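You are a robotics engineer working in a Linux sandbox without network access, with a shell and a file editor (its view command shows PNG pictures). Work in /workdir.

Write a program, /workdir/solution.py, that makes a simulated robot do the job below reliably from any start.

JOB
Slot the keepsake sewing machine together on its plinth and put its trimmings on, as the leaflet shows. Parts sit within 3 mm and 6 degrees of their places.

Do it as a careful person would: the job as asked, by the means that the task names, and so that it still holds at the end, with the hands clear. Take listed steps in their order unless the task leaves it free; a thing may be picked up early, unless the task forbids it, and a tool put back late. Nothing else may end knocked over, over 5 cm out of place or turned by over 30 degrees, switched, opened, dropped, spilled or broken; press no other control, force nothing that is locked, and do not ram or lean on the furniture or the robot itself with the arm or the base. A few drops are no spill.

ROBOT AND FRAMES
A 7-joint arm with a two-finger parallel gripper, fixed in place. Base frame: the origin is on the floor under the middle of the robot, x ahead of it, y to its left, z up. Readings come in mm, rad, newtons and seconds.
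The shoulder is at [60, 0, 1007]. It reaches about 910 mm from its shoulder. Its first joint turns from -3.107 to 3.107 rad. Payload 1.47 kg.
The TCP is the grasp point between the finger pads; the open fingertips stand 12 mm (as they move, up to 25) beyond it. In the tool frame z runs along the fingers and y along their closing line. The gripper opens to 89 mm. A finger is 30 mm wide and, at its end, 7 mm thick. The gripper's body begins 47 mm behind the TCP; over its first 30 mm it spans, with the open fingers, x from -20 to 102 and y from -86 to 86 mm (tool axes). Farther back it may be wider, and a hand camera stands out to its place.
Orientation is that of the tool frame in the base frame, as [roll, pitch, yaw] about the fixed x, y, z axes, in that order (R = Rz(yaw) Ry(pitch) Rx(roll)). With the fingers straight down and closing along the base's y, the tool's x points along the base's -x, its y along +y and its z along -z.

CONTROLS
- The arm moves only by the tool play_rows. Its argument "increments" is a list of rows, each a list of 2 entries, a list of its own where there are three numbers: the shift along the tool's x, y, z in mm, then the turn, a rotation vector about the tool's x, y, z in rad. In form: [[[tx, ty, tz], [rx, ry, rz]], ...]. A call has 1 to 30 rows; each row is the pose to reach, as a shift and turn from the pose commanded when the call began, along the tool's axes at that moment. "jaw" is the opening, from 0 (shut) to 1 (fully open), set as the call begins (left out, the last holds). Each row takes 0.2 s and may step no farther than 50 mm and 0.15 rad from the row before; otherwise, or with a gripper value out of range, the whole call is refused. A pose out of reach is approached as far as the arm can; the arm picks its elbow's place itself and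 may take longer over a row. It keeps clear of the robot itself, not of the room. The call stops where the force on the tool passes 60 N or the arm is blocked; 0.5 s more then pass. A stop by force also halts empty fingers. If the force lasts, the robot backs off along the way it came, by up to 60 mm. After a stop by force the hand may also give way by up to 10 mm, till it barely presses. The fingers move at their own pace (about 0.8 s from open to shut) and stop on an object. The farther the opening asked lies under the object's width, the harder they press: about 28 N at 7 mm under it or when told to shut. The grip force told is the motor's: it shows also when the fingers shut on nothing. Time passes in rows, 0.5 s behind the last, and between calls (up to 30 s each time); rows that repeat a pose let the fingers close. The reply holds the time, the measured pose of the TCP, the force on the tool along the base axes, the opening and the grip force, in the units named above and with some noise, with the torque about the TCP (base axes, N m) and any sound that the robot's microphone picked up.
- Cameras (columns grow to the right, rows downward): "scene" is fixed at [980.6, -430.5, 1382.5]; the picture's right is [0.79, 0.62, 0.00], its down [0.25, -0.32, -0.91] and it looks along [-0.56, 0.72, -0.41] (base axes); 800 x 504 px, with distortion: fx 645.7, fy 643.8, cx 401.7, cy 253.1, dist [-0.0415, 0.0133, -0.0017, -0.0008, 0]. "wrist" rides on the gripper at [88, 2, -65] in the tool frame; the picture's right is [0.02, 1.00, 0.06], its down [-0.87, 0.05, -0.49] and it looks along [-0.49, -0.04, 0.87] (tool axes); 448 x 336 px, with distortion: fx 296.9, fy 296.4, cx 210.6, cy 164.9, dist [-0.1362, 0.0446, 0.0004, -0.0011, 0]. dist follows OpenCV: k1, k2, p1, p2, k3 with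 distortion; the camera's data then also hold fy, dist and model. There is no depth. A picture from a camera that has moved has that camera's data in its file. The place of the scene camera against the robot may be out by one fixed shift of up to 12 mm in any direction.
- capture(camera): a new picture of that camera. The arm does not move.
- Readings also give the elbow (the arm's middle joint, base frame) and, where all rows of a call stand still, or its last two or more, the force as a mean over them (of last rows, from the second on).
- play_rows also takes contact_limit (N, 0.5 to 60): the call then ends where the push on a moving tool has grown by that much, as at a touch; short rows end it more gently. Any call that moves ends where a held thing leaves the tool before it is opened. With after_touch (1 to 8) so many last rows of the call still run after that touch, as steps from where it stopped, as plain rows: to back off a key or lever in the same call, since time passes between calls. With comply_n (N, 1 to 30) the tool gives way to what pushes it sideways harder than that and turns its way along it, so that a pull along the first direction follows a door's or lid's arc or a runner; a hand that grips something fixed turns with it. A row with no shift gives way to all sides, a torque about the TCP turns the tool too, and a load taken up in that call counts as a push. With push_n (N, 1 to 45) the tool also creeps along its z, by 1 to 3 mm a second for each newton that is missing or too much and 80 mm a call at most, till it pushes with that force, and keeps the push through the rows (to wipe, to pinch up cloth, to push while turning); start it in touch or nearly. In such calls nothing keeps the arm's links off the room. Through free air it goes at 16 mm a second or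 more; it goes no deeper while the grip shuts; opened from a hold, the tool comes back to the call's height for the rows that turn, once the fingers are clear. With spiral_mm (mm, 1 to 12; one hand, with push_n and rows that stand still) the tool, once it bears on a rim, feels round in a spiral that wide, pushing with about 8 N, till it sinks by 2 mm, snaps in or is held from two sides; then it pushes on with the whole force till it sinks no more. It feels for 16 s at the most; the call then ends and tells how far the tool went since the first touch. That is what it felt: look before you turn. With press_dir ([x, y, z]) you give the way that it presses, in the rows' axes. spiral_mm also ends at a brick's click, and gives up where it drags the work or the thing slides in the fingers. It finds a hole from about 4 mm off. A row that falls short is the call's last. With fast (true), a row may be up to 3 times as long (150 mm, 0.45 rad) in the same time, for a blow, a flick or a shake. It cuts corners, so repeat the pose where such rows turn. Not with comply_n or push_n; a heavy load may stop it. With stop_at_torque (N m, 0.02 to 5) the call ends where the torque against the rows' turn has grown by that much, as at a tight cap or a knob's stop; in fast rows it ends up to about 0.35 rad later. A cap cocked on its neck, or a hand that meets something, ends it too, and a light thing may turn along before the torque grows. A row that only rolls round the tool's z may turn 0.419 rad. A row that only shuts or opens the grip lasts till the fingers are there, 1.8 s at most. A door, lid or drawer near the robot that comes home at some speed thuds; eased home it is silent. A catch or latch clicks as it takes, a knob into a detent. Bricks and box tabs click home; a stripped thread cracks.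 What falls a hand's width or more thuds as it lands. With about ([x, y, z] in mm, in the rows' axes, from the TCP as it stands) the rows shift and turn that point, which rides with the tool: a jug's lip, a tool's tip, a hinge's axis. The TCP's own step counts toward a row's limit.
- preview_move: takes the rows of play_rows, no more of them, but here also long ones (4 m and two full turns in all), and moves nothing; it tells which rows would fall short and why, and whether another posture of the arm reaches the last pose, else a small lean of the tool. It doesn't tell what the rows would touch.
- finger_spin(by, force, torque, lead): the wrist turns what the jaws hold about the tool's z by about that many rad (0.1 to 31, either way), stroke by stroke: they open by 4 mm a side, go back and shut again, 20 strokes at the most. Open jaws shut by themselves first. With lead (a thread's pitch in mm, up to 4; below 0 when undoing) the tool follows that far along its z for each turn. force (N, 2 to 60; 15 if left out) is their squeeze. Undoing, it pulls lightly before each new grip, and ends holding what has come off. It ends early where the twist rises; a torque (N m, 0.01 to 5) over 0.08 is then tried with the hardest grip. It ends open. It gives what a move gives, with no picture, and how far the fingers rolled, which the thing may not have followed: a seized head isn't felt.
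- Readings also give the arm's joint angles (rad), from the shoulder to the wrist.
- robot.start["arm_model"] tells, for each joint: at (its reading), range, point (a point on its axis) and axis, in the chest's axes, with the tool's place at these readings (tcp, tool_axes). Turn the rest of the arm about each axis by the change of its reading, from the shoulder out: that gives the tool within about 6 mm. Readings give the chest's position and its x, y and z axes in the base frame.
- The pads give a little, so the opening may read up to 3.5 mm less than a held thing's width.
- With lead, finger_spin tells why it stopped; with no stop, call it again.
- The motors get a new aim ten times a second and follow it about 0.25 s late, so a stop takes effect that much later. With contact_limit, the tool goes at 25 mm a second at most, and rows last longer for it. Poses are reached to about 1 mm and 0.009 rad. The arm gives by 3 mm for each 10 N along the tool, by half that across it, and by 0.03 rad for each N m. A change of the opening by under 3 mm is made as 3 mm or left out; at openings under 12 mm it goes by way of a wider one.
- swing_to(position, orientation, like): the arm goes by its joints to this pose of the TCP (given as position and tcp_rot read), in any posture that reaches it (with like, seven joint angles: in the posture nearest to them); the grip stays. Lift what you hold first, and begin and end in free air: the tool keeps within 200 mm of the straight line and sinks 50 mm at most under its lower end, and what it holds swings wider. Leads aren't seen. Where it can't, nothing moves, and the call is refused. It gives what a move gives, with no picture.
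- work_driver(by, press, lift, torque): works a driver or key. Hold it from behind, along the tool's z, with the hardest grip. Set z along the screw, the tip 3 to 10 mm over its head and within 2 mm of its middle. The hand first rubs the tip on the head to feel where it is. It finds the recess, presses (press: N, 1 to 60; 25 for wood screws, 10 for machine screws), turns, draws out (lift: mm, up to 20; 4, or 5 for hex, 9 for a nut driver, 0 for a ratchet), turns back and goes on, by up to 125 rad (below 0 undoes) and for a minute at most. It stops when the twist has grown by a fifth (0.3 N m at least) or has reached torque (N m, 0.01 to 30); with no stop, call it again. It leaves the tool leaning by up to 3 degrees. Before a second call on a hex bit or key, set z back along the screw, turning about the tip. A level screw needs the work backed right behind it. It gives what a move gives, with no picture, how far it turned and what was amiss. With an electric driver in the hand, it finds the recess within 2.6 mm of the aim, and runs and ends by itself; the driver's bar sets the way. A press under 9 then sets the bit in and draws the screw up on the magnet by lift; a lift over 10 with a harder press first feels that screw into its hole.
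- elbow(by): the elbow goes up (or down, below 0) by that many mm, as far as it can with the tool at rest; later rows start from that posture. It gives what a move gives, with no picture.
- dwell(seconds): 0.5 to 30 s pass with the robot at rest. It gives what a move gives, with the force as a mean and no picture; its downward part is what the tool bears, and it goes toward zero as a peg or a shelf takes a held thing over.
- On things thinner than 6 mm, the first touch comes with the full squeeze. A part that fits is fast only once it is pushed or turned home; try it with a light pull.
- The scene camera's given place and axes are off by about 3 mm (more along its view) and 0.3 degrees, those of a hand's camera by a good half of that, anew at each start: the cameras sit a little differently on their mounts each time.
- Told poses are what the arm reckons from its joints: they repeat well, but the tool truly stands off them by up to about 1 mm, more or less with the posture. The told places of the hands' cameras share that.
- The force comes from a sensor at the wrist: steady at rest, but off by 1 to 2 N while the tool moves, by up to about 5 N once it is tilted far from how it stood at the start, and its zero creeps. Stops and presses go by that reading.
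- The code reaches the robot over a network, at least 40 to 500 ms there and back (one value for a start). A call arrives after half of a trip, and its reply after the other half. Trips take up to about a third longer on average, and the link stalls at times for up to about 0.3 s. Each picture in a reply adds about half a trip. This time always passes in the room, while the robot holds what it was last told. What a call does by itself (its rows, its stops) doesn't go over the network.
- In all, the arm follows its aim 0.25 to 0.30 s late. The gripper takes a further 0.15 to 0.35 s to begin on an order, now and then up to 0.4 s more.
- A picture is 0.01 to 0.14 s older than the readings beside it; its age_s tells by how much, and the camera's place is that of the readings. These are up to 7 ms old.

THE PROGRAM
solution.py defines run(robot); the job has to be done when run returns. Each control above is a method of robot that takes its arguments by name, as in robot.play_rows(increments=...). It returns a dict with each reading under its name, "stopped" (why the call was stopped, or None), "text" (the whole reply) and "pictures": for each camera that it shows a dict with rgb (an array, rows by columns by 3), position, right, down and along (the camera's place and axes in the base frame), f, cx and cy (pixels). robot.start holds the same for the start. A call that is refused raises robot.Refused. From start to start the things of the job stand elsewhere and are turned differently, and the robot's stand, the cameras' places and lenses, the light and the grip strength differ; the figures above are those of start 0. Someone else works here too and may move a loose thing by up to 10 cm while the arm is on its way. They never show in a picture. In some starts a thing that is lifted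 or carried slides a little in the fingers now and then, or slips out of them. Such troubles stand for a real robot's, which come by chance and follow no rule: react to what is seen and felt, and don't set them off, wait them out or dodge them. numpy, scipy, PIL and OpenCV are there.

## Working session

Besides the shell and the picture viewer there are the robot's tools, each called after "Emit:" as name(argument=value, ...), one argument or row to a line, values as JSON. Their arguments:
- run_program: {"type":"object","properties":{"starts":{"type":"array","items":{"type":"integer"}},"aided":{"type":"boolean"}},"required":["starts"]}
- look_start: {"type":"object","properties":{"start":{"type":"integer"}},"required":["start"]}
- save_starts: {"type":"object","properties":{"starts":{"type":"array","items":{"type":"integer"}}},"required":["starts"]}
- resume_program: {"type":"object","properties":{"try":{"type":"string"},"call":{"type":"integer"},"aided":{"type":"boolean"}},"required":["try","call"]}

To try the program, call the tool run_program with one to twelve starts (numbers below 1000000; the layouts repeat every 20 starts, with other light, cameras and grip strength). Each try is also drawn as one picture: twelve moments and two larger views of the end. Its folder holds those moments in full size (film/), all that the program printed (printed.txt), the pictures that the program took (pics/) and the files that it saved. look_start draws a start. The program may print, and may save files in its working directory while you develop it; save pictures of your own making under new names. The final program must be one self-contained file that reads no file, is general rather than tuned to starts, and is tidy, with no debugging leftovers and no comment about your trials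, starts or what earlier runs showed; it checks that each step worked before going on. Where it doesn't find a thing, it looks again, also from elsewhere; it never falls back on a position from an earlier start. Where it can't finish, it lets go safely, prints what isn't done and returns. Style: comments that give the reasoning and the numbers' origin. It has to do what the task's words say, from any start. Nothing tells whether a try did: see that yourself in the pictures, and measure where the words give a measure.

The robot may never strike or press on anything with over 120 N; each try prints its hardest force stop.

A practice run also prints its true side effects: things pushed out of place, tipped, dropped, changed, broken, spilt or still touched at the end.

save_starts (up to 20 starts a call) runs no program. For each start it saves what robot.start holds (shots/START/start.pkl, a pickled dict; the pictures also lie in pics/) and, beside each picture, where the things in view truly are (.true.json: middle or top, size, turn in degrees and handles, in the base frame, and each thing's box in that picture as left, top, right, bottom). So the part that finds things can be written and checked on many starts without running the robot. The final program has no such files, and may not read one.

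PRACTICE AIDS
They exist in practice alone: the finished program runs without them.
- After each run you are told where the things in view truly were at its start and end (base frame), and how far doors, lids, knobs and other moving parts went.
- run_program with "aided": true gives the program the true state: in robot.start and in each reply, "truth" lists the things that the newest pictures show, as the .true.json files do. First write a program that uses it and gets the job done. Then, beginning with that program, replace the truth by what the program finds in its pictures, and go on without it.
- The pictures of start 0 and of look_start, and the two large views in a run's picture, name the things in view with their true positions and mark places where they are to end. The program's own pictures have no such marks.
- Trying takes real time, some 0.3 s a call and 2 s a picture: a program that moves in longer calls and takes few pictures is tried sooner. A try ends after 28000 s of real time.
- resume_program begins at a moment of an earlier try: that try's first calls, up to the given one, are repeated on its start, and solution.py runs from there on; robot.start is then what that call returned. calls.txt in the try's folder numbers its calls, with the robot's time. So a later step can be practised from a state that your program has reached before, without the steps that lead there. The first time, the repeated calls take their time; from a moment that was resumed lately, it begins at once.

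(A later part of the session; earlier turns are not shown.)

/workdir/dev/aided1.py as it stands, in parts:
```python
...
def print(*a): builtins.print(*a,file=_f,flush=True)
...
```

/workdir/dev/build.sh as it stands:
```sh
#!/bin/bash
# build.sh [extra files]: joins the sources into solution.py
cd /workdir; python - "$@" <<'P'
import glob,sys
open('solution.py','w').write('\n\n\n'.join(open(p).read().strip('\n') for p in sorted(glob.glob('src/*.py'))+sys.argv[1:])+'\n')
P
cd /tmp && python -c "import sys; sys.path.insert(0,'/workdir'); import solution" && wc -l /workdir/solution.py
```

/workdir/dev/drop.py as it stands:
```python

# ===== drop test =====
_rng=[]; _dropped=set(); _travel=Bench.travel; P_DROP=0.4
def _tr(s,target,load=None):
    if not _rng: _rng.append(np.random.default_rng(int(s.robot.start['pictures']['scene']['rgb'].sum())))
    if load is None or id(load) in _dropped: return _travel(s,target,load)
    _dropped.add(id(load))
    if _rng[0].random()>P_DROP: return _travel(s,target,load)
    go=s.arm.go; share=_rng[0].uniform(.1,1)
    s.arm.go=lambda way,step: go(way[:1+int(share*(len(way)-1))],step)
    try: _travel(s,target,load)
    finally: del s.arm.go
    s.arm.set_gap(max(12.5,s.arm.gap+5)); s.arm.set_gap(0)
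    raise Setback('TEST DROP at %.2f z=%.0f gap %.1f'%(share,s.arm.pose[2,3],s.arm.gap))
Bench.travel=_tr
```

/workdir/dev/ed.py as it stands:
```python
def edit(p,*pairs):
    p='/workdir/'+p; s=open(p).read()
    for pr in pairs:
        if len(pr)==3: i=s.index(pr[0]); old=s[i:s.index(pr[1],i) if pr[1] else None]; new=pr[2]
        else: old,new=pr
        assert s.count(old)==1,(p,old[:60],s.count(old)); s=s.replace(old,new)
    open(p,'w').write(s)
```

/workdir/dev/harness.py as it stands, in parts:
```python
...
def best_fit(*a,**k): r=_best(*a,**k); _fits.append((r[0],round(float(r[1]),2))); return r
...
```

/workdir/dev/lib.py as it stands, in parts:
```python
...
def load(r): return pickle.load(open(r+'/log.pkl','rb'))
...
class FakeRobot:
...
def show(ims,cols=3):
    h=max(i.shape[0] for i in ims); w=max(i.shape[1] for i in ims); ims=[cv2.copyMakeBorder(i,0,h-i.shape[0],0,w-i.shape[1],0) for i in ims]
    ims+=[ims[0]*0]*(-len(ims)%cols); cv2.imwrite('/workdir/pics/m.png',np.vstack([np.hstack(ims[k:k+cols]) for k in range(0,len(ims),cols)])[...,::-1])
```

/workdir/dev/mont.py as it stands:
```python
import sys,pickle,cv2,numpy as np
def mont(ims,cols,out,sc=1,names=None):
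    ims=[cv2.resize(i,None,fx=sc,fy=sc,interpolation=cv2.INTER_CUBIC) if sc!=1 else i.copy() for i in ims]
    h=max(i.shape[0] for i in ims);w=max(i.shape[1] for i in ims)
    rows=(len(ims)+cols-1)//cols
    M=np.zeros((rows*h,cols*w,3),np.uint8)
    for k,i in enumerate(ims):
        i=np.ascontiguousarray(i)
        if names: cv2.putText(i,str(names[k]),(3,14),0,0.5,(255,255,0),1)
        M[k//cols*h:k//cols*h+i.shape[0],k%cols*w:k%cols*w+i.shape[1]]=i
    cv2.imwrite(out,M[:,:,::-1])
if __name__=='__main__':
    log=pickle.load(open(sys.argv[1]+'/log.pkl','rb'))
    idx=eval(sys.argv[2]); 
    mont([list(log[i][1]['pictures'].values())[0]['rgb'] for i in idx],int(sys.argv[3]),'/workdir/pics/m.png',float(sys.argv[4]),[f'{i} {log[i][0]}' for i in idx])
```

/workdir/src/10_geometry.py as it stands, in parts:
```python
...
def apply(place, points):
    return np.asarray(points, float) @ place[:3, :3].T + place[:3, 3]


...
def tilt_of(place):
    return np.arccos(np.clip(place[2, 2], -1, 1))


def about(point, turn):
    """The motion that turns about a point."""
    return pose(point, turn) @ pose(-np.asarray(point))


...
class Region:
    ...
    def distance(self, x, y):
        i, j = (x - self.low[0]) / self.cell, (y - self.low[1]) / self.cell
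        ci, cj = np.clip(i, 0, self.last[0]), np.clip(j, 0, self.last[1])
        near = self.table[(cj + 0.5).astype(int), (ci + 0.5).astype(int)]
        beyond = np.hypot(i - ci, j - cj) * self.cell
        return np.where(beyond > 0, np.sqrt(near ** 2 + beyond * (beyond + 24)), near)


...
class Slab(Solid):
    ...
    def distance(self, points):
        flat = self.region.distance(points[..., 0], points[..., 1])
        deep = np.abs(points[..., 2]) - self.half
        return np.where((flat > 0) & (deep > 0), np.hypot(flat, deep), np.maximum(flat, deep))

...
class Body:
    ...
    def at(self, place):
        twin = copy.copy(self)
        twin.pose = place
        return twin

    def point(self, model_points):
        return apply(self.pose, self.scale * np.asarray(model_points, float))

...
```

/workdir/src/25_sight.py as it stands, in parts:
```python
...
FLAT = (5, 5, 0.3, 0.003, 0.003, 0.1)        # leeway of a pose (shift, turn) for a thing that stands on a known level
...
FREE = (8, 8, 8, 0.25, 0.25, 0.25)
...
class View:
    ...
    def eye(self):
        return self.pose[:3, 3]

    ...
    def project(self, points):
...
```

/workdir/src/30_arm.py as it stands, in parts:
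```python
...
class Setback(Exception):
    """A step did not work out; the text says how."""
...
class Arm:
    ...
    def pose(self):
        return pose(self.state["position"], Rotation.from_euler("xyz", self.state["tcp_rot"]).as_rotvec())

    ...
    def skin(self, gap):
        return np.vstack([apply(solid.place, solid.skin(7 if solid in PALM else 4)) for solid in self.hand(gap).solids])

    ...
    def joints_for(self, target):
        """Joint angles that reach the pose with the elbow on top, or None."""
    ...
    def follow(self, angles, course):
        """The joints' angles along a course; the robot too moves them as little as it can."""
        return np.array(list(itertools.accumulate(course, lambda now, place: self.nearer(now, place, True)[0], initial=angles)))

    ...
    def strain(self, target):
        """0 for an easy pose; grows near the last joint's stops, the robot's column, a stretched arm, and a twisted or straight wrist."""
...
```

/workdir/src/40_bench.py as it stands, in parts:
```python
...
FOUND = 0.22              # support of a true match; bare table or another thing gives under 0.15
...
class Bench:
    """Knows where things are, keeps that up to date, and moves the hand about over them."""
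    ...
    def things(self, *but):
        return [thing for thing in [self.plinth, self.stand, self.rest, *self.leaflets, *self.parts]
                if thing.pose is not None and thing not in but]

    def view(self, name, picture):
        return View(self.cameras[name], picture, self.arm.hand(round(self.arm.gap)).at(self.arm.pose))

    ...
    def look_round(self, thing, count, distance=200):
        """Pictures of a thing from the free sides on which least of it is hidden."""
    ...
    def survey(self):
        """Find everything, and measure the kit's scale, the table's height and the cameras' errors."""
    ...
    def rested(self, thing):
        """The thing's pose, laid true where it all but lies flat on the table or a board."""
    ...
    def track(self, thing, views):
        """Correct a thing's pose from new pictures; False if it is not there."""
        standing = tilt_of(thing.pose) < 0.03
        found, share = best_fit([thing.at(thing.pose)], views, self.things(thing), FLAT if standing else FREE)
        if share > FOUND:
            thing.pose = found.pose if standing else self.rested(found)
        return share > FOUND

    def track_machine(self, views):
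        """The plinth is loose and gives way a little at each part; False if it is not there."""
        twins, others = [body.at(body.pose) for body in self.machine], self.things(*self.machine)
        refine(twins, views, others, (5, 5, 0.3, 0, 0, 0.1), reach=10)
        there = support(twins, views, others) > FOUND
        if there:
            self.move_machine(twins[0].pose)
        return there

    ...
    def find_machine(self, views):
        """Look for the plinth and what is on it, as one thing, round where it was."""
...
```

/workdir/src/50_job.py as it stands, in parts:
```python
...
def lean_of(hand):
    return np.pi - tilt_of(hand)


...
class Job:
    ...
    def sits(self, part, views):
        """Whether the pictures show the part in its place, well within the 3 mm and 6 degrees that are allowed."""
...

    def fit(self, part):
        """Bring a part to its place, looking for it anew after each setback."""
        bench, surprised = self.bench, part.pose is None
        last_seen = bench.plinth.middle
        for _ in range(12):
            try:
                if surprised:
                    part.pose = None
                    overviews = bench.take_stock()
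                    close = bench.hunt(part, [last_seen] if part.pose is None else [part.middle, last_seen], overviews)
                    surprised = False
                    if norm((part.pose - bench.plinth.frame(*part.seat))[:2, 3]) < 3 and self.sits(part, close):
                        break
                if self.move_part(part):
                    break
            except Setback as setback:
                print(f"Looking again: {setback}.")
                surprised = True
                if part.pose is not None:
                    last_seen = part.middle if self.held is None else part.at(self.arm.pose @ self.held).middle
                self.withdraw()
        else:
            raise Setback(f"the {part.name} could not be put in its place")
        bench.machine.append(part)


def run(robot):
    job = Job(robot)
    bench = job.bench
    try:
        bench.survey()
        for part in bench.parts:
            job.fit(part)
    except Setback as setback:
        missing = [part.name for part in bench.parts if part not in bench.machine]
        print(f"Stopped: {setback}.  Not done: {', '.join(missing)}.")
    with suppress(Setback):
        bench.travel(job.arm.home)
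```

View /workdir/pics/m.png

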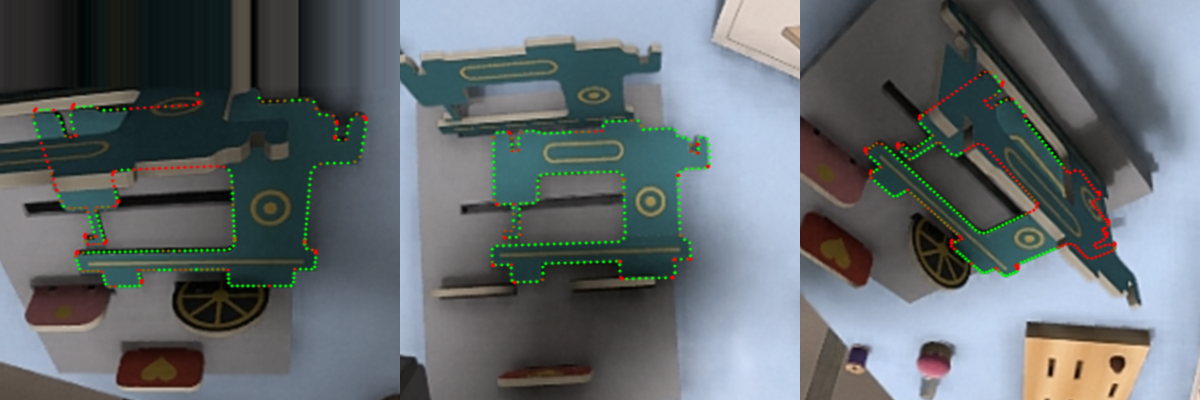

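```bash
cd /workdir/dev; cat > e1.py <<'E'
from ed import edit
edit('src/40_bench.py',
("        standing = tilt_of(thing.pose) < 0.03","    def track_machine",
'''        tries = [([0], FLAT), ([0, -0.06, 0.06, -0.12, 0.12], FREE)]       # a plate can be knocked aslant in its slot
        for angles, leeway in tries if tilt_of(thing.pose) < 0.03 else tries[1:]:
            guesses = [thing.at(thing.pose @ pose(turn=(angle, 0, 0))) for angle in angles]
            found, share = best_fit(guesses, views, self.things(thing), leeway)
            if share > FOUND:
                thing.pose = found.pose if leeway is FLAT else self.rested(found)
                return True
        return False

'''))
edit('src/50_job.py',
("    def fit(self, part):","        last_seen = bench.plinth.middle",
'''    def fit(self, part):
        """Bring a part to its place, looking for it anew after each setback."""
        bench, surprised = self.bench, part.pose is None
'''),
("        last_seen = bench.plinth.middle\n","        last_seen = bench.plinth.point(part.seat[:3])\n"),
('''        bench.machine.append(part)

''','''        bench.machine.append(part)

    def inspect(self):
        """A last look all round.  A part that has been knocked off since is fitted again, unless others rest on it."""
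        bench = self.bench
        views = bench.look_round(bench.plinth, 4, 280)
        if not bench.track_machine(views):
            bench.find_machine(views)
        for part in bench.parts:
            if not self.sits(part, views) and not self.sits(part, bench.look_round(part, 3)):
                bench.machine.remove(part)
                if any(other.seat[2] > part.seat[2] and part.distance(other.skin()).min() < 1 for other in bench.parts):
                    raise Setback(f"the {part.name} no longer sits right, and other parts rest on it")
                part.pose = None
                self.fit(part)

'''),
('''            job.fit(part)
''','''            job.fit(part)
        job.inspect()
'''))
E
python e1.py; cat > resume.py <<'E'
E
./build.sh dev/harness.py dev/drop.py; sed -i 's/s.arm.set_gap(max(12.5,s.arm.gap+5)); s.arm.set_gap(0)/s.arm.set_gap(max(12.5,s.arm.gap+5)); s.arm.state["text"]+=" left the tool"/' drop.py; ./build.sh dev/harness.py dev/drop.py
```

```text
1854 /workdir/solution.py
1854 /workdir/solution.py
```

Emit:
run_program(
  starts=[63,64,65,55,57,59,40,62],
  aided=true,
)

```text
start 63: the program ran to its end; ended at 2918 s after 1458 calls; force stops 0; side effects: keep block tipped; keep block was pushed out of place; picture: runs/017_start63/film.png
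truly, at the start (base frame, mm): slotted plinth middle [417.0, 405.0, 745.0], turned -48.0 degrees; machine side middle [268.0, 558.0, 782.0], turned -49.0 degrees; machine side middle [233.0, 528.0, 782.0], turned -49.0 degrees; pink head plate middle [165.0, 532.0, 755.0], turned 131.0 degrees; hand wheel middle [216.0, 471.0, 758.0], turned 131.0 degrees; heart sign middle [154.0, 469.0, 755.0], turned 131.0 degrees; spool deck middle [594.0, 320.0, 742.0], turned -14.0 degrees; yellow miniature spool middle [273.0, 374.0, 742.0], turned -171.0 degrees; purple miniature spool middle [516.0, 230.0, 742.0], turned -110.0 degrees; pink pincushion middle [537.0, 347.0, 744.0], turned 125.0 degrees; silver thimble middle [425.0, 514.0, 741.0], turned 48.0 degrees; keepsake leaflet middle [533.0, 589.0, 884.0], turned -32.0 degrees; grey rest middle [599.0, 378.0, 738.0], turned -25.0 degrees; grey parts stand middle [209.0, 516.0, 739.0], turned -49.0 degrees
truly, at the end (base frame, mm): slotted plinth middle [436.0, 436.0, 745.0], turned -36.0 degrees; machine side middle [443.0, 434.0, 782.0], turned -36.0 degrees; machine side middle [456.0, 452.0, 782.0], turned -36.0 degrees; pink head plate middle [409.0, 472.0, 820.0], turned 55.0 degrees; hand wheel middle [495.0, 411.0, 813.0], turned 55.0 degrees; heart sign middle [154.0, 469.0, 755.0], turned 131.0 degrees; spool deck middle [461.0, 435.0, 833.0], turned -35.0 degrees; yellow miniature spool middle [449.0, 443.0, 836.0], turned 173.0 degrees; purple miniature spool middle [472.0, 427.0, 836.0], turned 99.0 degrees; pink pincushion middle [537.0, 348.0, 744.0], turned 125.0 degrees; silver thimble middle [156.0, -49.0, 54.0], turned -141.0 degrees; grey rest middle [460.0, 393.0, 783.0], turned -151.0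 degrees; keepsake leaflet middle [533.0, 589.0, 884.0], turned -32.0 degrees; grey parts stand middle [209.0, 516.0, 739.0], turned -49.0 degrees
Looking again: TEST DROP at 0.30 z=802 gap 35.6.
Looking again: stopped in row 5: the held thing left the tool; the commanded pose is now the measured one.
Looking again: TEST DROP at 0.22 z=794 gap 21.4.
Looking again: TEST DROP at 0.93 z=885 gap 21.4.
Looking again: TEST DROP at 0.69 z=890 gap 21.4.
Looking again: the thimble is not where it was.
Looking again: the thimble is not where it was.
Looking again: the fingers missed the thimble.
Looking again: the thimble is nowhere to be seen.
Looking again: the fingers missed the thimble.
Looking again: the thimble does not sit right.
Looking again: the thimble is not where it was.
Looking again: the thimble is nowhere to be seen.
Stopped: the thimble could not be put in its place.  Not done: thimble, pincushion, heart sign.

start 64: the program ran to its end; ended at 1658 s after 867 calls; force stops 0; side effects: none; picture: runs/017_start64/film.png
truly, at the start (base frame, mm): slotted plinth middle [397.0, 411.0, 745.0], turned 135.0 degrees; machine side middle [177.0, 572.0, 783.0], turned -7.0 degrees; machine side middle [171.0, 525.0, 783.0], turned -7.0 degrees; pink head plate middle [118.0, 482.0, 755.0], turned 173.0 degrees; hand wheel middle [198.0, 472.0, 758.0], turned 173.0 degrees; heart sign middle [153.0, 428.0, 756.0], turned 173.0 degrees; spool deck middle [393.0, 199.0, 742.0], turned -39.0 degrees; yellow miniature spool middle [416.0, 290.0, 742.0], turned -35.0 degrees; purple miniature spool middle [248.0, 282.0, 742.0], turned -45.0 degrees; pink pincushion middle [292.0, 339.0, 744.0], turned -157.0 degrees; silver thimble middle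 [326.0, 284.0, 742.0], turned 57.0 degrees; keepsake leaflet middle [483.0, 555.0, 865.0], turned -34.0 degrees; grey rest middle [581.0, 338.0, 738.0], turned 12.0 degrees; grey parts stand middle [161.0, 500.0, 739.0], turned -7.0 degrees
truly, at the end (base frame, mm): slotted plinth middle [398.0, 410.0, 745.0], turned 135.0 degrees; machine side middle [392.0, 413.0, 783.0], turned 135.0 degrees; machine side middle [376.0, 397.0, 783.0], turned 135.0 degrees; pink head plate middle [419.0, 370.0, 821.0], turned -135.0 degrees; hand wheel middle [344.0, 445.0, 814.0], turned -135.0 degrees; heart sign middle [153.0, 428.0, 756.0], turned 173.0 degrees; spool deck middle [374.0, 415.0, 834.0], turned -45.0 degrees; yellow miniature spool middle [384.0, 405.0, 838.0], turned -114.0 degrees; purple miniature spool middle [364.0, 425.0, 838.0], turned -48.0 degrees; pink pincushion middle [292.0, 339.0, 744.0], turned -157.0 degrees; silver thimble middle [387.0, 502.0, 740.0], turned 17.0 degrees; keepsake leaflet middle [483.0, 555.0, 865.0], turned -34.0 degrees; grey rest middle [581.0, 338.0, 738.0], turned 12.0 degrees; grey parts stand middle [161.0, 500.0, 739.0], turned -7.0 degrees
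Looking again: TEST DROP at 0.22 z=826 gap 11.9.
Looking again: stopped in row 4: the held thing left the tool; the commanded pose is now the measured one.
Looking again: TEST DROP at 0.32 z=874 gap 21.8.
Looking again: the purple spool is not where it was.
Looking again: TEST DROP at 0.86 z=892 gap 21.8.
Looking again: no grip reaches the thimble.
Looking again: no grip reaches the thimble.
Looking again: no grip reaches the thimble.
Looking again: no grip reaches the thimble.
Looking again: no grip reaches the thimble.
Looking again: no grip reaches the thimble.
Looking again: no grip reaches the thimble.
Looking again: no grip reaches the thimble.
Looking again: no grip reaches the thimble.
Looking again: no grip reaches the thimble.
Looking again: no grip reaches the thimble.
Stopped: the thimble could not be put in its place.  Not done: thimble, pincushion, heart sign.

start 65: the program ran to its end; ended at 4446 s after 1596 calls; force stops 0; side effects: flower cream tipped; flower cream was pushed out of place; picture: runs/017_start65/film.png
truly, at the start (base frame, mm): slotted plinth middle [554.0, 261.0, 762.0], turned -103.0 degrees; machine side middle [482.0, 458.0, 799.0], turned -43.0 degrees; machine side middle [450.0, 424.0, 799.0], turned -43.0 degrees; pink head plate middle [382.0, 421.0, 772.0], turned 137.0 degrees; hand wheel middle [440.0, 366.0, 775.0], turned 137.0 degrees; heart sign middle [378.0, 357.0, 772.0], turned 137.0 degrees; spool deck middle [618.0, 9.0, 759.0], turned 43.0 degrees; yellow miniature spool middle [690.0, 271.0, 759.0], turned 173.0 degrees; purple miniature spool middle [543.0, 98.0, 759.0], turned 22.0 degrees; pink pincushion middle [585.0, 76.0, 761.0], turned -36.0 degrees; silver thimble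 middle [668.0, 137.0, 758.0], turned -168.0 degrees; grey parts stand middle [427.0, 410.0, 756.0], turned -43.0 degrees; small cream petal ring middle [289.0, 524.0, 756.0], turned 15.0 degrees
truly, at the end (base frame, mm): slotted plinth middle [553.0, 260.0, 762.0], turned -103.0 degrees; machine side middle [553.0, 253.0, 799.0], turned -103.0 degrees; machine side middle [575.0, 248.0, 799.0], turned -103.0 degrees; pink head plate middle [575.0, 298.0, 837.0], turned 167.0 degrees; hand wheel middle [551.0, 196.0, 831.0], turned 167.0 degrees; heart sign middle [392.0, 372.0, 772.0], turned 139.0 degrees; spool deck middle [561.0, 237.0, 850.0], turned 77.0 degrees; yellow miniature spool middle [564.0, 251.0, 854.0], turned 173.0 degrees; purple miniature spool middle [558.0, 224.0, 854.0], turned 27.0 degrees; pink pincushion middle [751.0, -194.0, 763.0], turned -74.0 degrees; silver thimble middle [514.0, 211.0, 773.0], turned 127.0 degrees; grey parts stand middle [440.0, 428.0, 756.0], turned -41.0 degrees; small cream petal ring middle [393.0, 496.0, 759.0], turned -2.0 degrees
Looking again: TEST DROP at 0.56 z=876 gap 12.0.
Looking again: stopped in row 4: the held thing left the tool; the commanded pose is now the measured one.
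Looking again: stopped in row 5: the held thing left the tool; the commanded pose is now the measured one.
Looking again: the head plate is not where it was.
Looking again: TEST DROP at 0.24 z=812 gap 21.6.
Looking again: TEST DROP at 0.49 z=907 gap 33.2.
Looking again: the pincushion is nowhere to be seen.
Looking again: the pincushion is not where it was.
Looking again: the pincushion is not where it was.
Looking again: the pincushion is not where it was.
Looking again: the pincushion is not where it was.
Looking again: the pincushion is nowhere to be seen.
Looking again: the pincushion is nowhere to be seen.
Looking again: the pincushion is nowhere to be seen.
Looking again: the pincushion is nowhere to be seen.
Looking again: the pincushion is nowhere to be seen.
Looking again: the pincushion is nowhere to be seen.
Stopped: the pincushion could not be put in its place.  Not done: pincushion, heart sign.

start 55: the program ran to its end; ended at 1564 s after 793 calls; force stops 0; side effects: none; picture: runs/017_start55/film.png
truly, at the start (base frame, mm): slotted plinth middle [281.0, 342.0, 752.0], turned -128.0 degrees; machine side middle [129.0, 558.0, 790.0], turned -42.0 degrees; machine side middle [97.0, 523.0, 790.0], turned -42.0 degrees; pink head plate middle [88.0, 464.0, 763.0], turned 138.0 degrees; hand wheel middle [28.0, 519.0, 765.0], turned -42.0 degrees; heart sign middle [25.0, 454.0, 763.0], turned 138.0 degrees; spool deck middle [510.0, 208.0, 749.0], turned 87.0 degrees; yellow miniature spool middle [447.0, 172.0, 749.0], turned -78.0 degrees; purple miniature spool middle [356.0, 177.0, 749.0], turned 113.0 degrees; pink pincushion middle [369.0, 218.0, 752.0], turned -116.0 degrees; silver thimble middle [395.0, 153.0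, 749.0], turned -95.0 degrees; keepsake leaflet middle [419.0, 529.0, 876.0], turned -39.0 degrees; grey rest middle [463.0, 321.0, 747.0], turned -70.0 degrees
truly, at the end (base frame, mm): slotted plinth middle [282.0, 340.0, 752.0], turned -128.0 degrees; machine side middle [280.0, 334.0, 790.0], turned -128.0 degrees; machine side middle [297.0, 320.0, 790.0], turned -128.0 degrees; pink head plate middle [319.0, 366.0, 829.0], turned 142.0 degrees; hand wheel middle [254.0, 282.0, 822.0], turned -38.0 degrees; heart sign middle [257.0, 360.0, 763.0], turned 51.0 degrees; spool deck middle [280.0, 316.0, 842.0], turned -129.0 degrees; yellow miniature spool middle [289.0, 327.0, 846.0], turned 74.0 degrees; purple miniature spool middle [271.0, 305.0, 846.0], turned 88.0 degrees; pink pincushion middle [297.0, 401.0, 767.0], turned 127.0 degrees; silver thimble middle [227.0, 312.0, 764.0], turned 8.0 degrees; keepsake leaflet middle [419.0, 529.0, 876.0], turned -39.0 degrees; grey rest middle [463.0, 321.0, 747.0], turned -70.0 degrees
Looking again: TEST DROP at 0.92 z=872 gap 12.0.
Looking again: TEST DROP at 0.44 z=826 gap 37.2.
Looking again: TEST DROP at 0.54 z=834 gap 12.0.
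Looking again: TEST DROP at 0.92 z=882 gap 36.0.
Looking again: TEST DROP at 0.67 z=819 gap 21.6.
Looking again: TEST DROP at 0.86 z=899 gap 21.6.
Looking again: TEST DROP at 0.56 z=894 gap 33.6.

start 57: the program ran to its end; ended at 51 s after 28 calls; force stops 0; side effects: none; picture: runs/017_start57/film.png
truly, at the start (base frame, mm): slotted plinth middle [463.0, 457.0, 753.0], turned 131.0 degrees; machine side middle [293.0, 627.0, 793.0], turned -48.0 degrees; machine side middle [257.0, 594.0, 793.0], turned -48.0 degrees; pink head plate middle [185.0, 596.0, 764.0], turned 132.0 degrees; hand wheel middle [241.0, 534.0, 767.0], turned 132.0 degrees; heart sign middle [175.0, 530.0, 764.0], turned 132.0 degrees; spool deck middle [536.0, 185.0, 750.0], turned -168.0 degrees; yellow miniature spool middle [463.0, 265.0, 750.0], turned 103.0 degrees; purple miniature spool middle [382.0, 383.0, 750.0], turned -136.0 degrees; pink pincushion middle [489.0, 323.0, 752.0], turned -99.0 degrees; silver thimble middle [325.0, 422.0, 750.0], turned -141.0 degrees; grey parts stand middle [232.0, 581.0, 747.0], turned -48.0 degrees
truly, at the end (base frame, mm): slotted plinth middle [463.0, 457.0, 753.0], turned 131.0 degrees; machine side middle [293.0, 627.0, 793.0], turned -48.0 degrees; machine side middle [257.0, 594.0, 793.0], turned -48.0 degrees; pink head plate middle [185.0, 596.0, 764.0], turned 132.0 degrees; hand wheel middle [241.0, 534.0, 767.0], turned 132.0 degrees; heart sign middle [175.0, 530.0, 764.0], turned 132.0 degrees; spool deck middle [536.0, 185.0, 750.0], turned -168.0 degrees; yellow miniature spool middle [463.0, 265.0, 750.0], turned 103.0 degrees; purple miniature spool middle [382.0, 383.0, 750.0],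 turned -136.0 degrees; pink pincushion middle [489.0, 323.0, 752.0], turned -99.0 degrees; silver thimble middle [325.0, 422.0, 750.0], turned -141.0 degrees; grey parts stand middle [232.0, 581.0, 747.0], turned -48.0 degrees
Stopped: stopped in row 15: the arm was blocked (arm near the robot's body); the commanded pose is now the measured one.  Not done: side, side, head plate, hand wheel, spool deck, yellow spool, purple spool, thimble, pincushion, heart sign.

start 59: the program ran to its end; ended at 1038 s after 548 calls; force stops 0; side effects: none; picture: runs/017_start59/film.png
truly, at the start (base frame, mm): slotted plinth middle [450.0, 397.0, 752.0], turned -43.0 degrees; machine side middle [379.0, 564.0, 791.0], turned -49.0 degrees; machine side middle [343.0, 533.0, 791.0], turned -49.0 degrees; pink head plate middle [327.0, 475.0, 763.0], turned -49.0 degrees; hand wheel middle [274.0, 537.0, 765.0], turned -49.0 degrees; heart sign middle [263.0, 472.0, 763.0], turned 131.0 degrees; spool deck middle [418.0, 280.0, 749.0], turned 99.0 degrees; yellow miniature spool middle [458.0, 178.0, 749.0], turned -51.0 degrees; purple miniature spool middle [602.0, 333.0, 749.0], turned -90.0 degrees; pink pincushion middle [542.0, 155.0, 752.0], turned 46.0 degrees; silver thimble middle [521.0, 297.0, 749.0], turned 143.0 degrees
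truly, at the end (base frame, mm): slotted plinth middle [448.0, 401.0, 752.0], turned -44.0 degrees; machine side middle [455.0, 398.0, 791.0], turned -45.0 degrees; machine side middle [470.0, 414.0, 791.0], turned -44.0 degrees; pink head plate middle [427.0, 441.0, 829.0], turned -134.0 degrees; hand wheel middle [503.0, 366.0, 822.0], turned 46.0 degrees; heart sign middle [426.0, 378.0, 763.0], turned -44.0 degrees; spool deck middle [473.0, 396.0, 842.0], turned 136.0 degrees; yellow miniature spool middle [463.0, 406.0, 846.0], turned -103.0 degrees; purple miniature spool middle [483.0, 386.0, 846.0], turned -81.0 degrees; pink pincushion middle [389.0, 422.0, 767.0], turned 47.0 degrees; silver thimble middle [471.0, 342.0, 764.0], turned 49.0 degrees
Looking again: TEST DROP at 0.20 z=863 gap 11.8.
Looking again: TEST DROP at 0.80 z=899 gap 11.8.
Looking again: TEST DROP at 0.40 z=801 gap 21.8.
Looking again: TEST DROP at 0.32 z=800 gap 35.1.

start 40: the program ran to its end; ended at 2025 s after 1070 calls; force stops 0; side effects: none; picture: runs/017_start40/film.png
truly, at the start (base frame, mm): slotted plinth middle [313.0, 520.0, 751.0], turned 5.0 degrees; machine side middle [161.0, 671.0, 791.0], turned -22.0 degrees; machine side middle [143.0, 626.0, 791.0], turned -22.0 degrees; pink head plate middle [78.0, 596.0, 762.0], turned 158.0 degrees; hand wheel middle [156.0, 565.0, 765.0], turned 158.0 degrees; heart sign middle [99.0, 532.0, 762.0], turned 158.0 degrees; spool deck middle [600.0, 414.0, 748.0], turned 112.0 degrees; yellow miniature spool middle [269.0, 399.0, 748.0], turned 158.0 degrees; purple miniature spool middle [431.0, 415.0, 748.0], turned -68.0 degrees; pink pincushion middle [214.0, 422.0, 751.0], turned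 -109.0 degrees; silver thimble middle [435.0, 270.0, 748.0], turned -50.0 degrees; grey parts stand middle [127.0, 603.0, 745.0], turned -22.0 degrees; keepsake leaflet middle [429.0, 677.0, 886.0], turned -33.0 degrees; grey rest middle [485.0, 459.0, 744.0], turned 4.0 degrees
truly, at the end (base frame, mm): slotted plinth middle [313.0, 521.0, 751.0], turned 5.0 degrees; machine side middle [320.0, 523.0, 791.0], turned 5.0 degrees; machine side middle [318.0, 547.0, 791.0], turned 5.0 degrees; pink head plate middle [268.0, 530.0, 830.0], turned 95.0 degrees; hand wheel middle [377.0, 540.0, 823.0], turned 95.0 degrees; heart sign middle [283.0, 484.0, 768.0], turned -119.0 degrees; spool deck middle [333.0, 536.0, 844.0], turned -175.0 degrees; yellow miniature spool middle [319.0, 535.0, 848.0], turned -162.0 degrees; purple miniature spool middle [348.0, 538.0, 848.0], turned -133.0 degrees; pink pincushion middle [257.0, 488.0, 766.0], turned -46.0 degrees; silver thimble middle [375.0, 499.0, 763.0], turned -46.0 degrees; grey parts stand middle [127.0, 603.0, 745.0], turned -22.0 degrees; keepsake leaflet middle [429.0, 677.0, 886.0], turned -33.0 degrees; grey rest middle [485.0, 459.0, 744.0], turned 4.0 degrees
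Looking again: TEST DROP at 0.29 z=865 gap 12.2.
Looking again: TEST DROP at 0.85 z=946 gap 12.2.
Looking again: TEST DROP at 0.70 z=856 gap 12.2.
Looking again: TEST DROP at 0.44 z=927 gap 12.2.
Looking again: TEST DROP at 0.42 z=801 gap 22.4.
Looking again: TEST DROP at 0.92 z=866 gap 22.4.
Looking again: TEST DROP at 0.35 z=802 gap 36.1.
Looking again: TEST DROP at 0.82 z=906 gap 57.8.
Looking again: no grip reaches the heart sign.
Looking again: no grip reaches the heart sign.
Looking again: no grip reaches the heart sign.
Looking again: no grip reaches the heart sign.
Looking again: no grip reaches the heart sign.
Looking again: no grip reaches the heart sign.
Looking again: no grip reaches the heart sign.
Looking again: no grip reaches the heart sign.
Looking again: no grip reaches the heart sign.
Looking again: no grip reaches the heart sign.
Looking again: no grip reaches the heart sign.
Stopped: the heart sign could not be put in its place.  Not done: heart sign.

start 62: the program ran to its end; ended at 1019 s after 601 calls; force stops 0; side effects: none; picture: runs/017_start62/film.png
truly, at the start (base frame, mm): slotted plinth middle [411.0, 382.0, 747.0], turned -35.0 degrees; machine side middle [263.0, 517.0, 785.0], turned -55.0 degrees; machine side middle [224.0, 489.0, 785.0], turned -55.0 degrees; pink head plate middle [155.0, 501.0, 757.0], turned 125.0 degrees; hand wheel middle [202.0, 433.0, 760.0], turned 125.0 degrees; heart sign middle [137.0, 437.0, 758.0], turned 125.0 degrees; spool deck middle [556.0, 314.0, 744.0], turned 16.0 degrees; yellow miniature spool middle [274.0, 291.0, 744.0], turned -101.0 degrees; purple miniature spool middle [562.0, 163.0, 744.0], turned -83.0 degrees; pink pincushion middle [458.0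, 210.0, 746.0], turned -158.0 degrees; silver thimble middle [434.0, 460.0, 743.0], turned 60.0 degrees; grey rest middle [535.0, 241.0, 740.0], turned -88.0 degrees
truly, at the end (base frame, mm): slotted plinth middle [417.0, 380.0, 747.0], turned -35.0 degrees; machine side middle [424.0, 378.0, 785.0], turned -35.0 degrees; machine side middle [437.0, 397.0, 785.0], turned -35.0 degrees; pink head plate middle [389.0, 416.0, 824.0], turned -125.0 degrees; hand wheel middle [477.0, 355.0, 817.0], turned 55.0 degrees; heart sign middle [399.0, 354.0, 758.0], turned 145.0 degrees; spool deck middle [442.0, 379.0, 837.0], turned -35.0 degrees; yellow miniature spool middle [430.0, 387.0, 841.0], turned -153.0 degrees; purple miniature spool middle [454.0, 371.0, 841.0], turned -150.0 degrees; pink pincushion middle [354.0, 391.0, 761.0], turned -162.0 degrees; silver thimble middle [448.0, 325.0, 759.0], turned -72.0 degrees; grey rest middle [535.0, 241.0, 740.0], turned -88.0 degrees
Looking again: TEST DROP at 0.82 z=936 gap 12.0.
Looking again: TEST DROP at 0.66 z=832 gap 22.1.
Looking again: TEST DROP at 0.86 z=879 gap 34.0.
```

```bash
cd /workdir
cat runs/017_start57/dbg.txt | cut -c1-200; tail -12 runs/017_start57/calls.txt; cd dev; python - <<'E'
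from lib import *
log=load('/workdir/runs/017_start57')
for n,r in log: print(n,np.round(r['position']),np.round(r['joint angles'],2),np.round(r['elbow']))
E
```

```text
     ! elbow ['out of reach, approached as far as the arm can: row 1'] None z=918
     ! play_rows [] stopped in row 15: the arm was blocked (arm near the robot's body); the commanded pose is now the measured one z=991
  SETBACK stopped in row 15: the arm was blocked (arm near the robot's body); the commanded pose is now the measured one
END t=51 real=34 built 0
17 27.3 s dwell
18 27.5 s capture
19 31.2 s play_rows
20 32.4 s elbow
21 33.6 s dwell
22 33.8 s capture
23 37.5 s play_rows
24 38.6 s dwell
25 38.8 s capture
26 43.3 s play_rows
27 49.1 s play_rows
28 50.6 s play_rows
start [ 167.  362. 1076.] [ 1.28 -0.34 -0.    2.07 -0.    1.41 -1.86] [  46.  -47. 1301.]
p1 [  21.  512. 1022.] [ 1.44  0.12  0.22  1.74 -0.02  1.29 -1.78] [  60.   88. 1291.]
p2 [ 224.  487. 1024.] [ 1.19  0.12  0.06  1.74 -0.01  1.28 -1.8 ] [  89.   81. 1292.]
p3 [ 399.  384. 1024.] [ 0.94  0.12 -0.1   1.74  0.01  1.29 -1.8 ] [ 115.   66. 1292.]
p4 [ 524.  222. 1023.] [ 0.82  0.13 -0.4   1.73  0.05  1.29 -1.84] [ 135.   50. 1291.]
p5 [422. 470. 916.] [ 1.02  0.46 -0.13  1.58  0.06  1.1  -2.18] [ 158.  147. 1247.]
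p6 [471. 431. 919.] [ 0.91  0.32 -0.21  1.87  0.56  0.8  -1.29] [ 155.  104. 1269.]
p7 [433. 444. 918.] [ 1.42  0.29 -0.5   1.96 -0.27  0.69  1.1 ] [ 104.  122. 1275.]
p8 [457. 415. 916.] [ 1.28  0.45 -0.57  1.66  0.27  1.1   1.98] [ 135.  153. 1251.]
```

```bash
cd /workdir/dev; cat > s57.py <<'E'
import lib
from lib import *
log=load('/workdir/runs/017_start57'); b=Bench(FakeRobot(log[0][1])); it=iter(log[1:]); arm=b.arm
def look(name='wrist'):
    n,rep=next(it); b.arm.state=rep; return b.view(name,rep['pictures'][name])
W=[]
b.look=look; arm.go=lambda w,s:W.append((np.array(arm.state['joint angles']),w)); arm.lift_elbow=lambda *a:None
try: b.survey()
except StopIteration: pass
q,w=W[-1]; Q=arm.follow(q,w)
def pts(q):
    M=np.eye(4); out=[]
    for p,a,c in zip(arm.points,arm.axes,q-arm.zeros): out.append(apply(M,p)); M=M@about(p,a*c)
    return np.array(out)
for k in list(range(0,len(w),len(w)//8))+[len(w)-1]: print(k,w[k][:3,3].round(),'lean %.2f'%lean_of(w[k]),Q[k+1],pts(Q[k+1])[[3,5]].round().tolist())
print(arm.joints_for(w[-1]),arm.strain(w[-1]))
E
python s57.py; grep -h "robot's body" ../runs/*/dbg.txt | cut -c1-160 | sort | uniq | head; ls ../runs/017_start57/film | head -20
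```

```text
0 [457. 415. 916.] lean 0.00 [ 1.28  0.45 -0.57  1.67  0.27  1.1   1.98] [[135.0, 152.0, 1251.0], [397.0, 370.0, 1163.0]]
6 [406. 444. 926.] lean 0.07 [ 1.38  0.42 -0.54  1.66  0.16  1.15  1.99] [[117.0, 153.0, 1256.0], [347.0, 406.0, 1175.0]]
12 [354. 472. 936.] lean 0.15 [ 1.48  0.41 -0.51  1.64  0.07  1.21  2.  ] [[99.0, 157.0, 1257.0], [293.0, 441.0, 1185.0]]
18 [303. 501. 946.] lean 0.22 [ 1.58  0.42 -0.47  1.59 -0.01  1.26  1.99] [[83.0, 163.0, 1255.0], [236.0, 474.0, 1194.0]]
24 [252. 530. 956.] lean 0.29 [ 1.66  0.46 -0.43  1.51 -0.09  1.32  1.98] [[66.0, 173.0, 1249.0], [175.0, 503.0, 1201.0]]
30 [200. 559. 966.] lean 0.37 [ 1.75  0.51 -0.39  1.42 -0.16  1.38  1.95] [[47.0, 185.0, 1240.0], [112.0, 529.0, 1207.0]]
36 [149. 588. 976.] lean 0.44 [ 1.82  0.58 -0.35  1.29 -0.23  1.44  1.91] [[28.0, 199.0, 1226.0], [47.0, 549.0, 1210.0]]
42 [ 98. 616. 986.] lean 0.51 [ 1.89  0.66 -0.33  1.14 -0.3   1.49  1.85] [[6.0, 214.0, 1207.0], [-17.0, 564.0, 1211.0]]
48 [ 47. 645. 996.] lean 0.59 [ 1.96  0.78 -0.31  0.96 -0.36  1.55  1.78] [[-16.0, 229.0, 1181.0], [-79.0, 574.0, 1210.0]]
49 [ 38. 650. 998.] lean 0.60 [ 1.97  0.8  -0.31  0.92 -0.37  1.55  1.76] [[-20.0, 232.0, 1175.0], [-89.0, 575.0, 1209.0]]
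[ 1.82  0.79  0.    0.9  -0.58  1.61  1.84] 0.0
     ! play_rows ["out of reach, approached as far as the arm can: row 10 (row 10: the arm would meet the robot's body; short by 2.0 mm and 0.087 rad)"] None z=
     ! play_rows ["out of reach, approached as far as the arm can: row 14 (row 14: the arm would meet the robot's body; short by 33.0 mm and 0.052 rad)"] None z
     ! play_rows ["out of reach, approached as far as the arm can: row 16 (row 16: the arm would meet the robot's body; short by 12.0 mm and 0.087 rad)"] None z
     ! play_rows [] stopped in row 15: the arm was blocked (arm near the robot's body); the commanded pose is now the measured one z=991
     ! play_rows [] stopped in row 18: the arm was blocked (arm near the robot's body); the commanded pose is now the measured one z=882
  SETBACK stopped in row 15: the arm was blocked (arm near the robot's body); the commanded pose is now the measured one
  SETBACK stopped in row 18: the arm was blocked (arm near the robot's body); the commanded pose is now the measured one
00_0s.png
01_6s.png
02_14s.png
03_14s.png
04_21s.png
05_26s.png
06_31s.png
07_37s.png
08_43s.png
09_43s.png
10_49s.png
11_51s.png
```

View /workdir/runs/017_start57/film/08_43s.png

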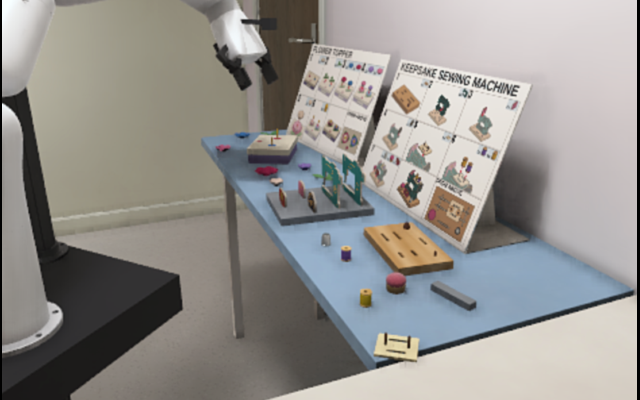

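```bash
cd /workdir; grep -l "arm was blocked" runs/*/dbg.txt; grep -B3 -A3 "! play_rows.*row 18: the arm was blocked" runs/*/dbg.txt | cut -c1-220; cd dev; python - <<'E'
from lib import *
R=[]
for r in sorted(glob.glob('/workdir/runs/01[567]_*')):
    for ev in pickle.load(open(r+'/events.pkl','rb')): R.append((ev['state']['joint angles'],ev['state']['elbow'],r[-11:]))
    for n,rep in load(r): R.append((rep['joint angles'],rep['elbow'],r[-11:]))
R=[x for x in R if x[0][1]>.3]; R.sort(key=lambda x:-x[0][0]); seen=set()
for q,e,r in R:
    k=(r,round(q[1],1))
    if k not in seen and len(seen)<12: seen.add(k); print(r,np.round(q,2),np.round(e))
E
```

```text
runs/013_start13/dbg.txt
runs/014_start49/dbg.txt
runs/017_start57/dbg.txt
runs/013_start13/dbg.txt-     ! elbow ['out of reach, approached as far as the arm can: row 1'] None z=849
runs/013_start13/dbg.txt-  [e176 p164] hunt thimble [0.32, 0.38, 0.38] err[-338.2  444.8   96.2] t91/0 (18s)
runs/013_start13/dbg.txt-  [e177 p164] transfer thimble -> plinth cost 2.6 w17 open27 lean 0.95 room 4.0
runs/013_start13/dbg.txt:     ! play_rows [] stopped in row 18: the arm was blocked (arm near the robot's body); the commanded pose is now the measured one z=882
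runs/013_start13/dbg.txt-  SETBACK stopped in row 18: the arm was blocked (arm near the robot's body); the commanded pose is now the measured one
runs/013_start13/dbg.txt-  [e179 p169] track_machine True 0.4 [-0.2  0.1 -0.3 -0. ] err[-0.   1.2 -0.4] t0/0
runs/013_start13/dbg.txt-  [e180 p169] track parts stand True 0.6 err[-1.3  0.3 -1.6] t0/0
016_start43 [ 2.68  0.44 -1.52  1.91 -2.64 -0.69  3.06] [ -32.  104. 1270.]
017_start55 [ 2.06  0.41 -0.4   2.39 -1.58  0.87  2.73] [   3.  152. 1256.]
016_start54 [ 2.03  0.79 -1.31  1.27  0.74  1.86  3.06] [   8.  217. 1204.]
017_start55 [ 2.01  0.48 -0.45  2.34 -1.66  0.79  2.75] [   6.  169. 1246.]
017_start63 [ 2.    0.67 -0.58  1.32 -0.26  1.06  1.36] [  -4.  208. 1210.]
015_start77 [ 1.97  0.61 -0.43  1.54  0.4   1.04  1.72] [  -1.  199. 1220.]
017_start40 [ 1.95  0.58 -0.45  1.44 -0.2   0.7   0.8 ] [   7.  194. 1227.]
015_start77 [ 1.93  1.2  -0.47  0.78  0.1   0.72  0.65] [ -21.  279. 1070.]
015_start77 [ 1.91  0.55 -0.3   1.62  0.28  0.93  2.31] [  10.  189. 1231.]
017_start63 [ 1.91  0.65 -0.44  1.3  -0.36  1.08  1.42] [  10.  210. 1212.]
017_start40 [ 1.87  0.41 -0.58  1.84  0.    0.83  1.11] [  41.  159. 1258.]
017_start64 [ 1.87  0.58 -0.42  1.38 -0.39  1.05  1.4 ] [  21.  198. 1226.]
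```

```bash
cd /workdir/dev; grep -B4 -A2 "arm was blocked" ../runs/014_start49/dbg.txt | cut -c1-160 | head -8; cat > post.py <<'E'
from lib import *
ims=[]
for r in ('017_start57','017_start65','016_start53','015_start77'):
    log=load('/workdir/runs/'+r); b=Bench(FakeRobot(log[0][1])); P=log[0][1]['pictures']['scene']; v=b.view('scene',P); im=P['rgb'].copy(); print(v.eye)
    im=cv2.resize(im,None,fx=2,fy=2)
    for x in range(-200,101,50):
        for y in range(0,301,50):
            p=(v.project(np.array([x,y,740.]))*2).astype(int); cv2.circle(im,tuple(p.tolist()),2,(255,0,0) if x==0 else (0,255,0) if y==200 else (255,255,0),-1)
    ims.append(im[200:900,:330])
show(ims,4)
E
python post.py
```

```text
  [e10 p22] identify side [ 51. 574. 809.] 0.29 [0.01, 0.29, 0.13, 0.08] err[-0.3  0.8  0. ] t0/0 (55s)
     ! elbow ['out of reach, approached as far as the arm can: row 1'] None z=952
  [e11 p25] identify side [ -0. 484. 737.] 0.30 [0.01, 0.3, 0.3, 0.1] err[-0.4  0.3 -0.4] t0/0 (57s)
  [e12 p28] identify side [-54. 658. 737.] 0.25 [0.01, 0.25, 0.29, 0.08] err[-0.9  0.6 -0.4] t0/0 (49s)
     ! play_rows [] stopped in row 17: the arm was blocked (hand on something outside); the commanded pose is now the measured one z=1003
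  SETBACK stopped in row 17: the arm was blocked (hand on something outside); the commanded pose is now the measured one
  [e14 p34] track_machine True 0.62 [ 0.1  0.1 -0.2  0. ] err[-0.2 -0.1 -0.8] t0/0
  [e15 p34] track spool deck True 0.4 err[ 0.4  0.8 -0.7] t0/0
[ 690.5 -364.7 1151.8]
[ -99.8  677.5 1174.3]
[ 605.6 -444.8 1224.9]
[ 390.7 -461.9 1080.4]
```

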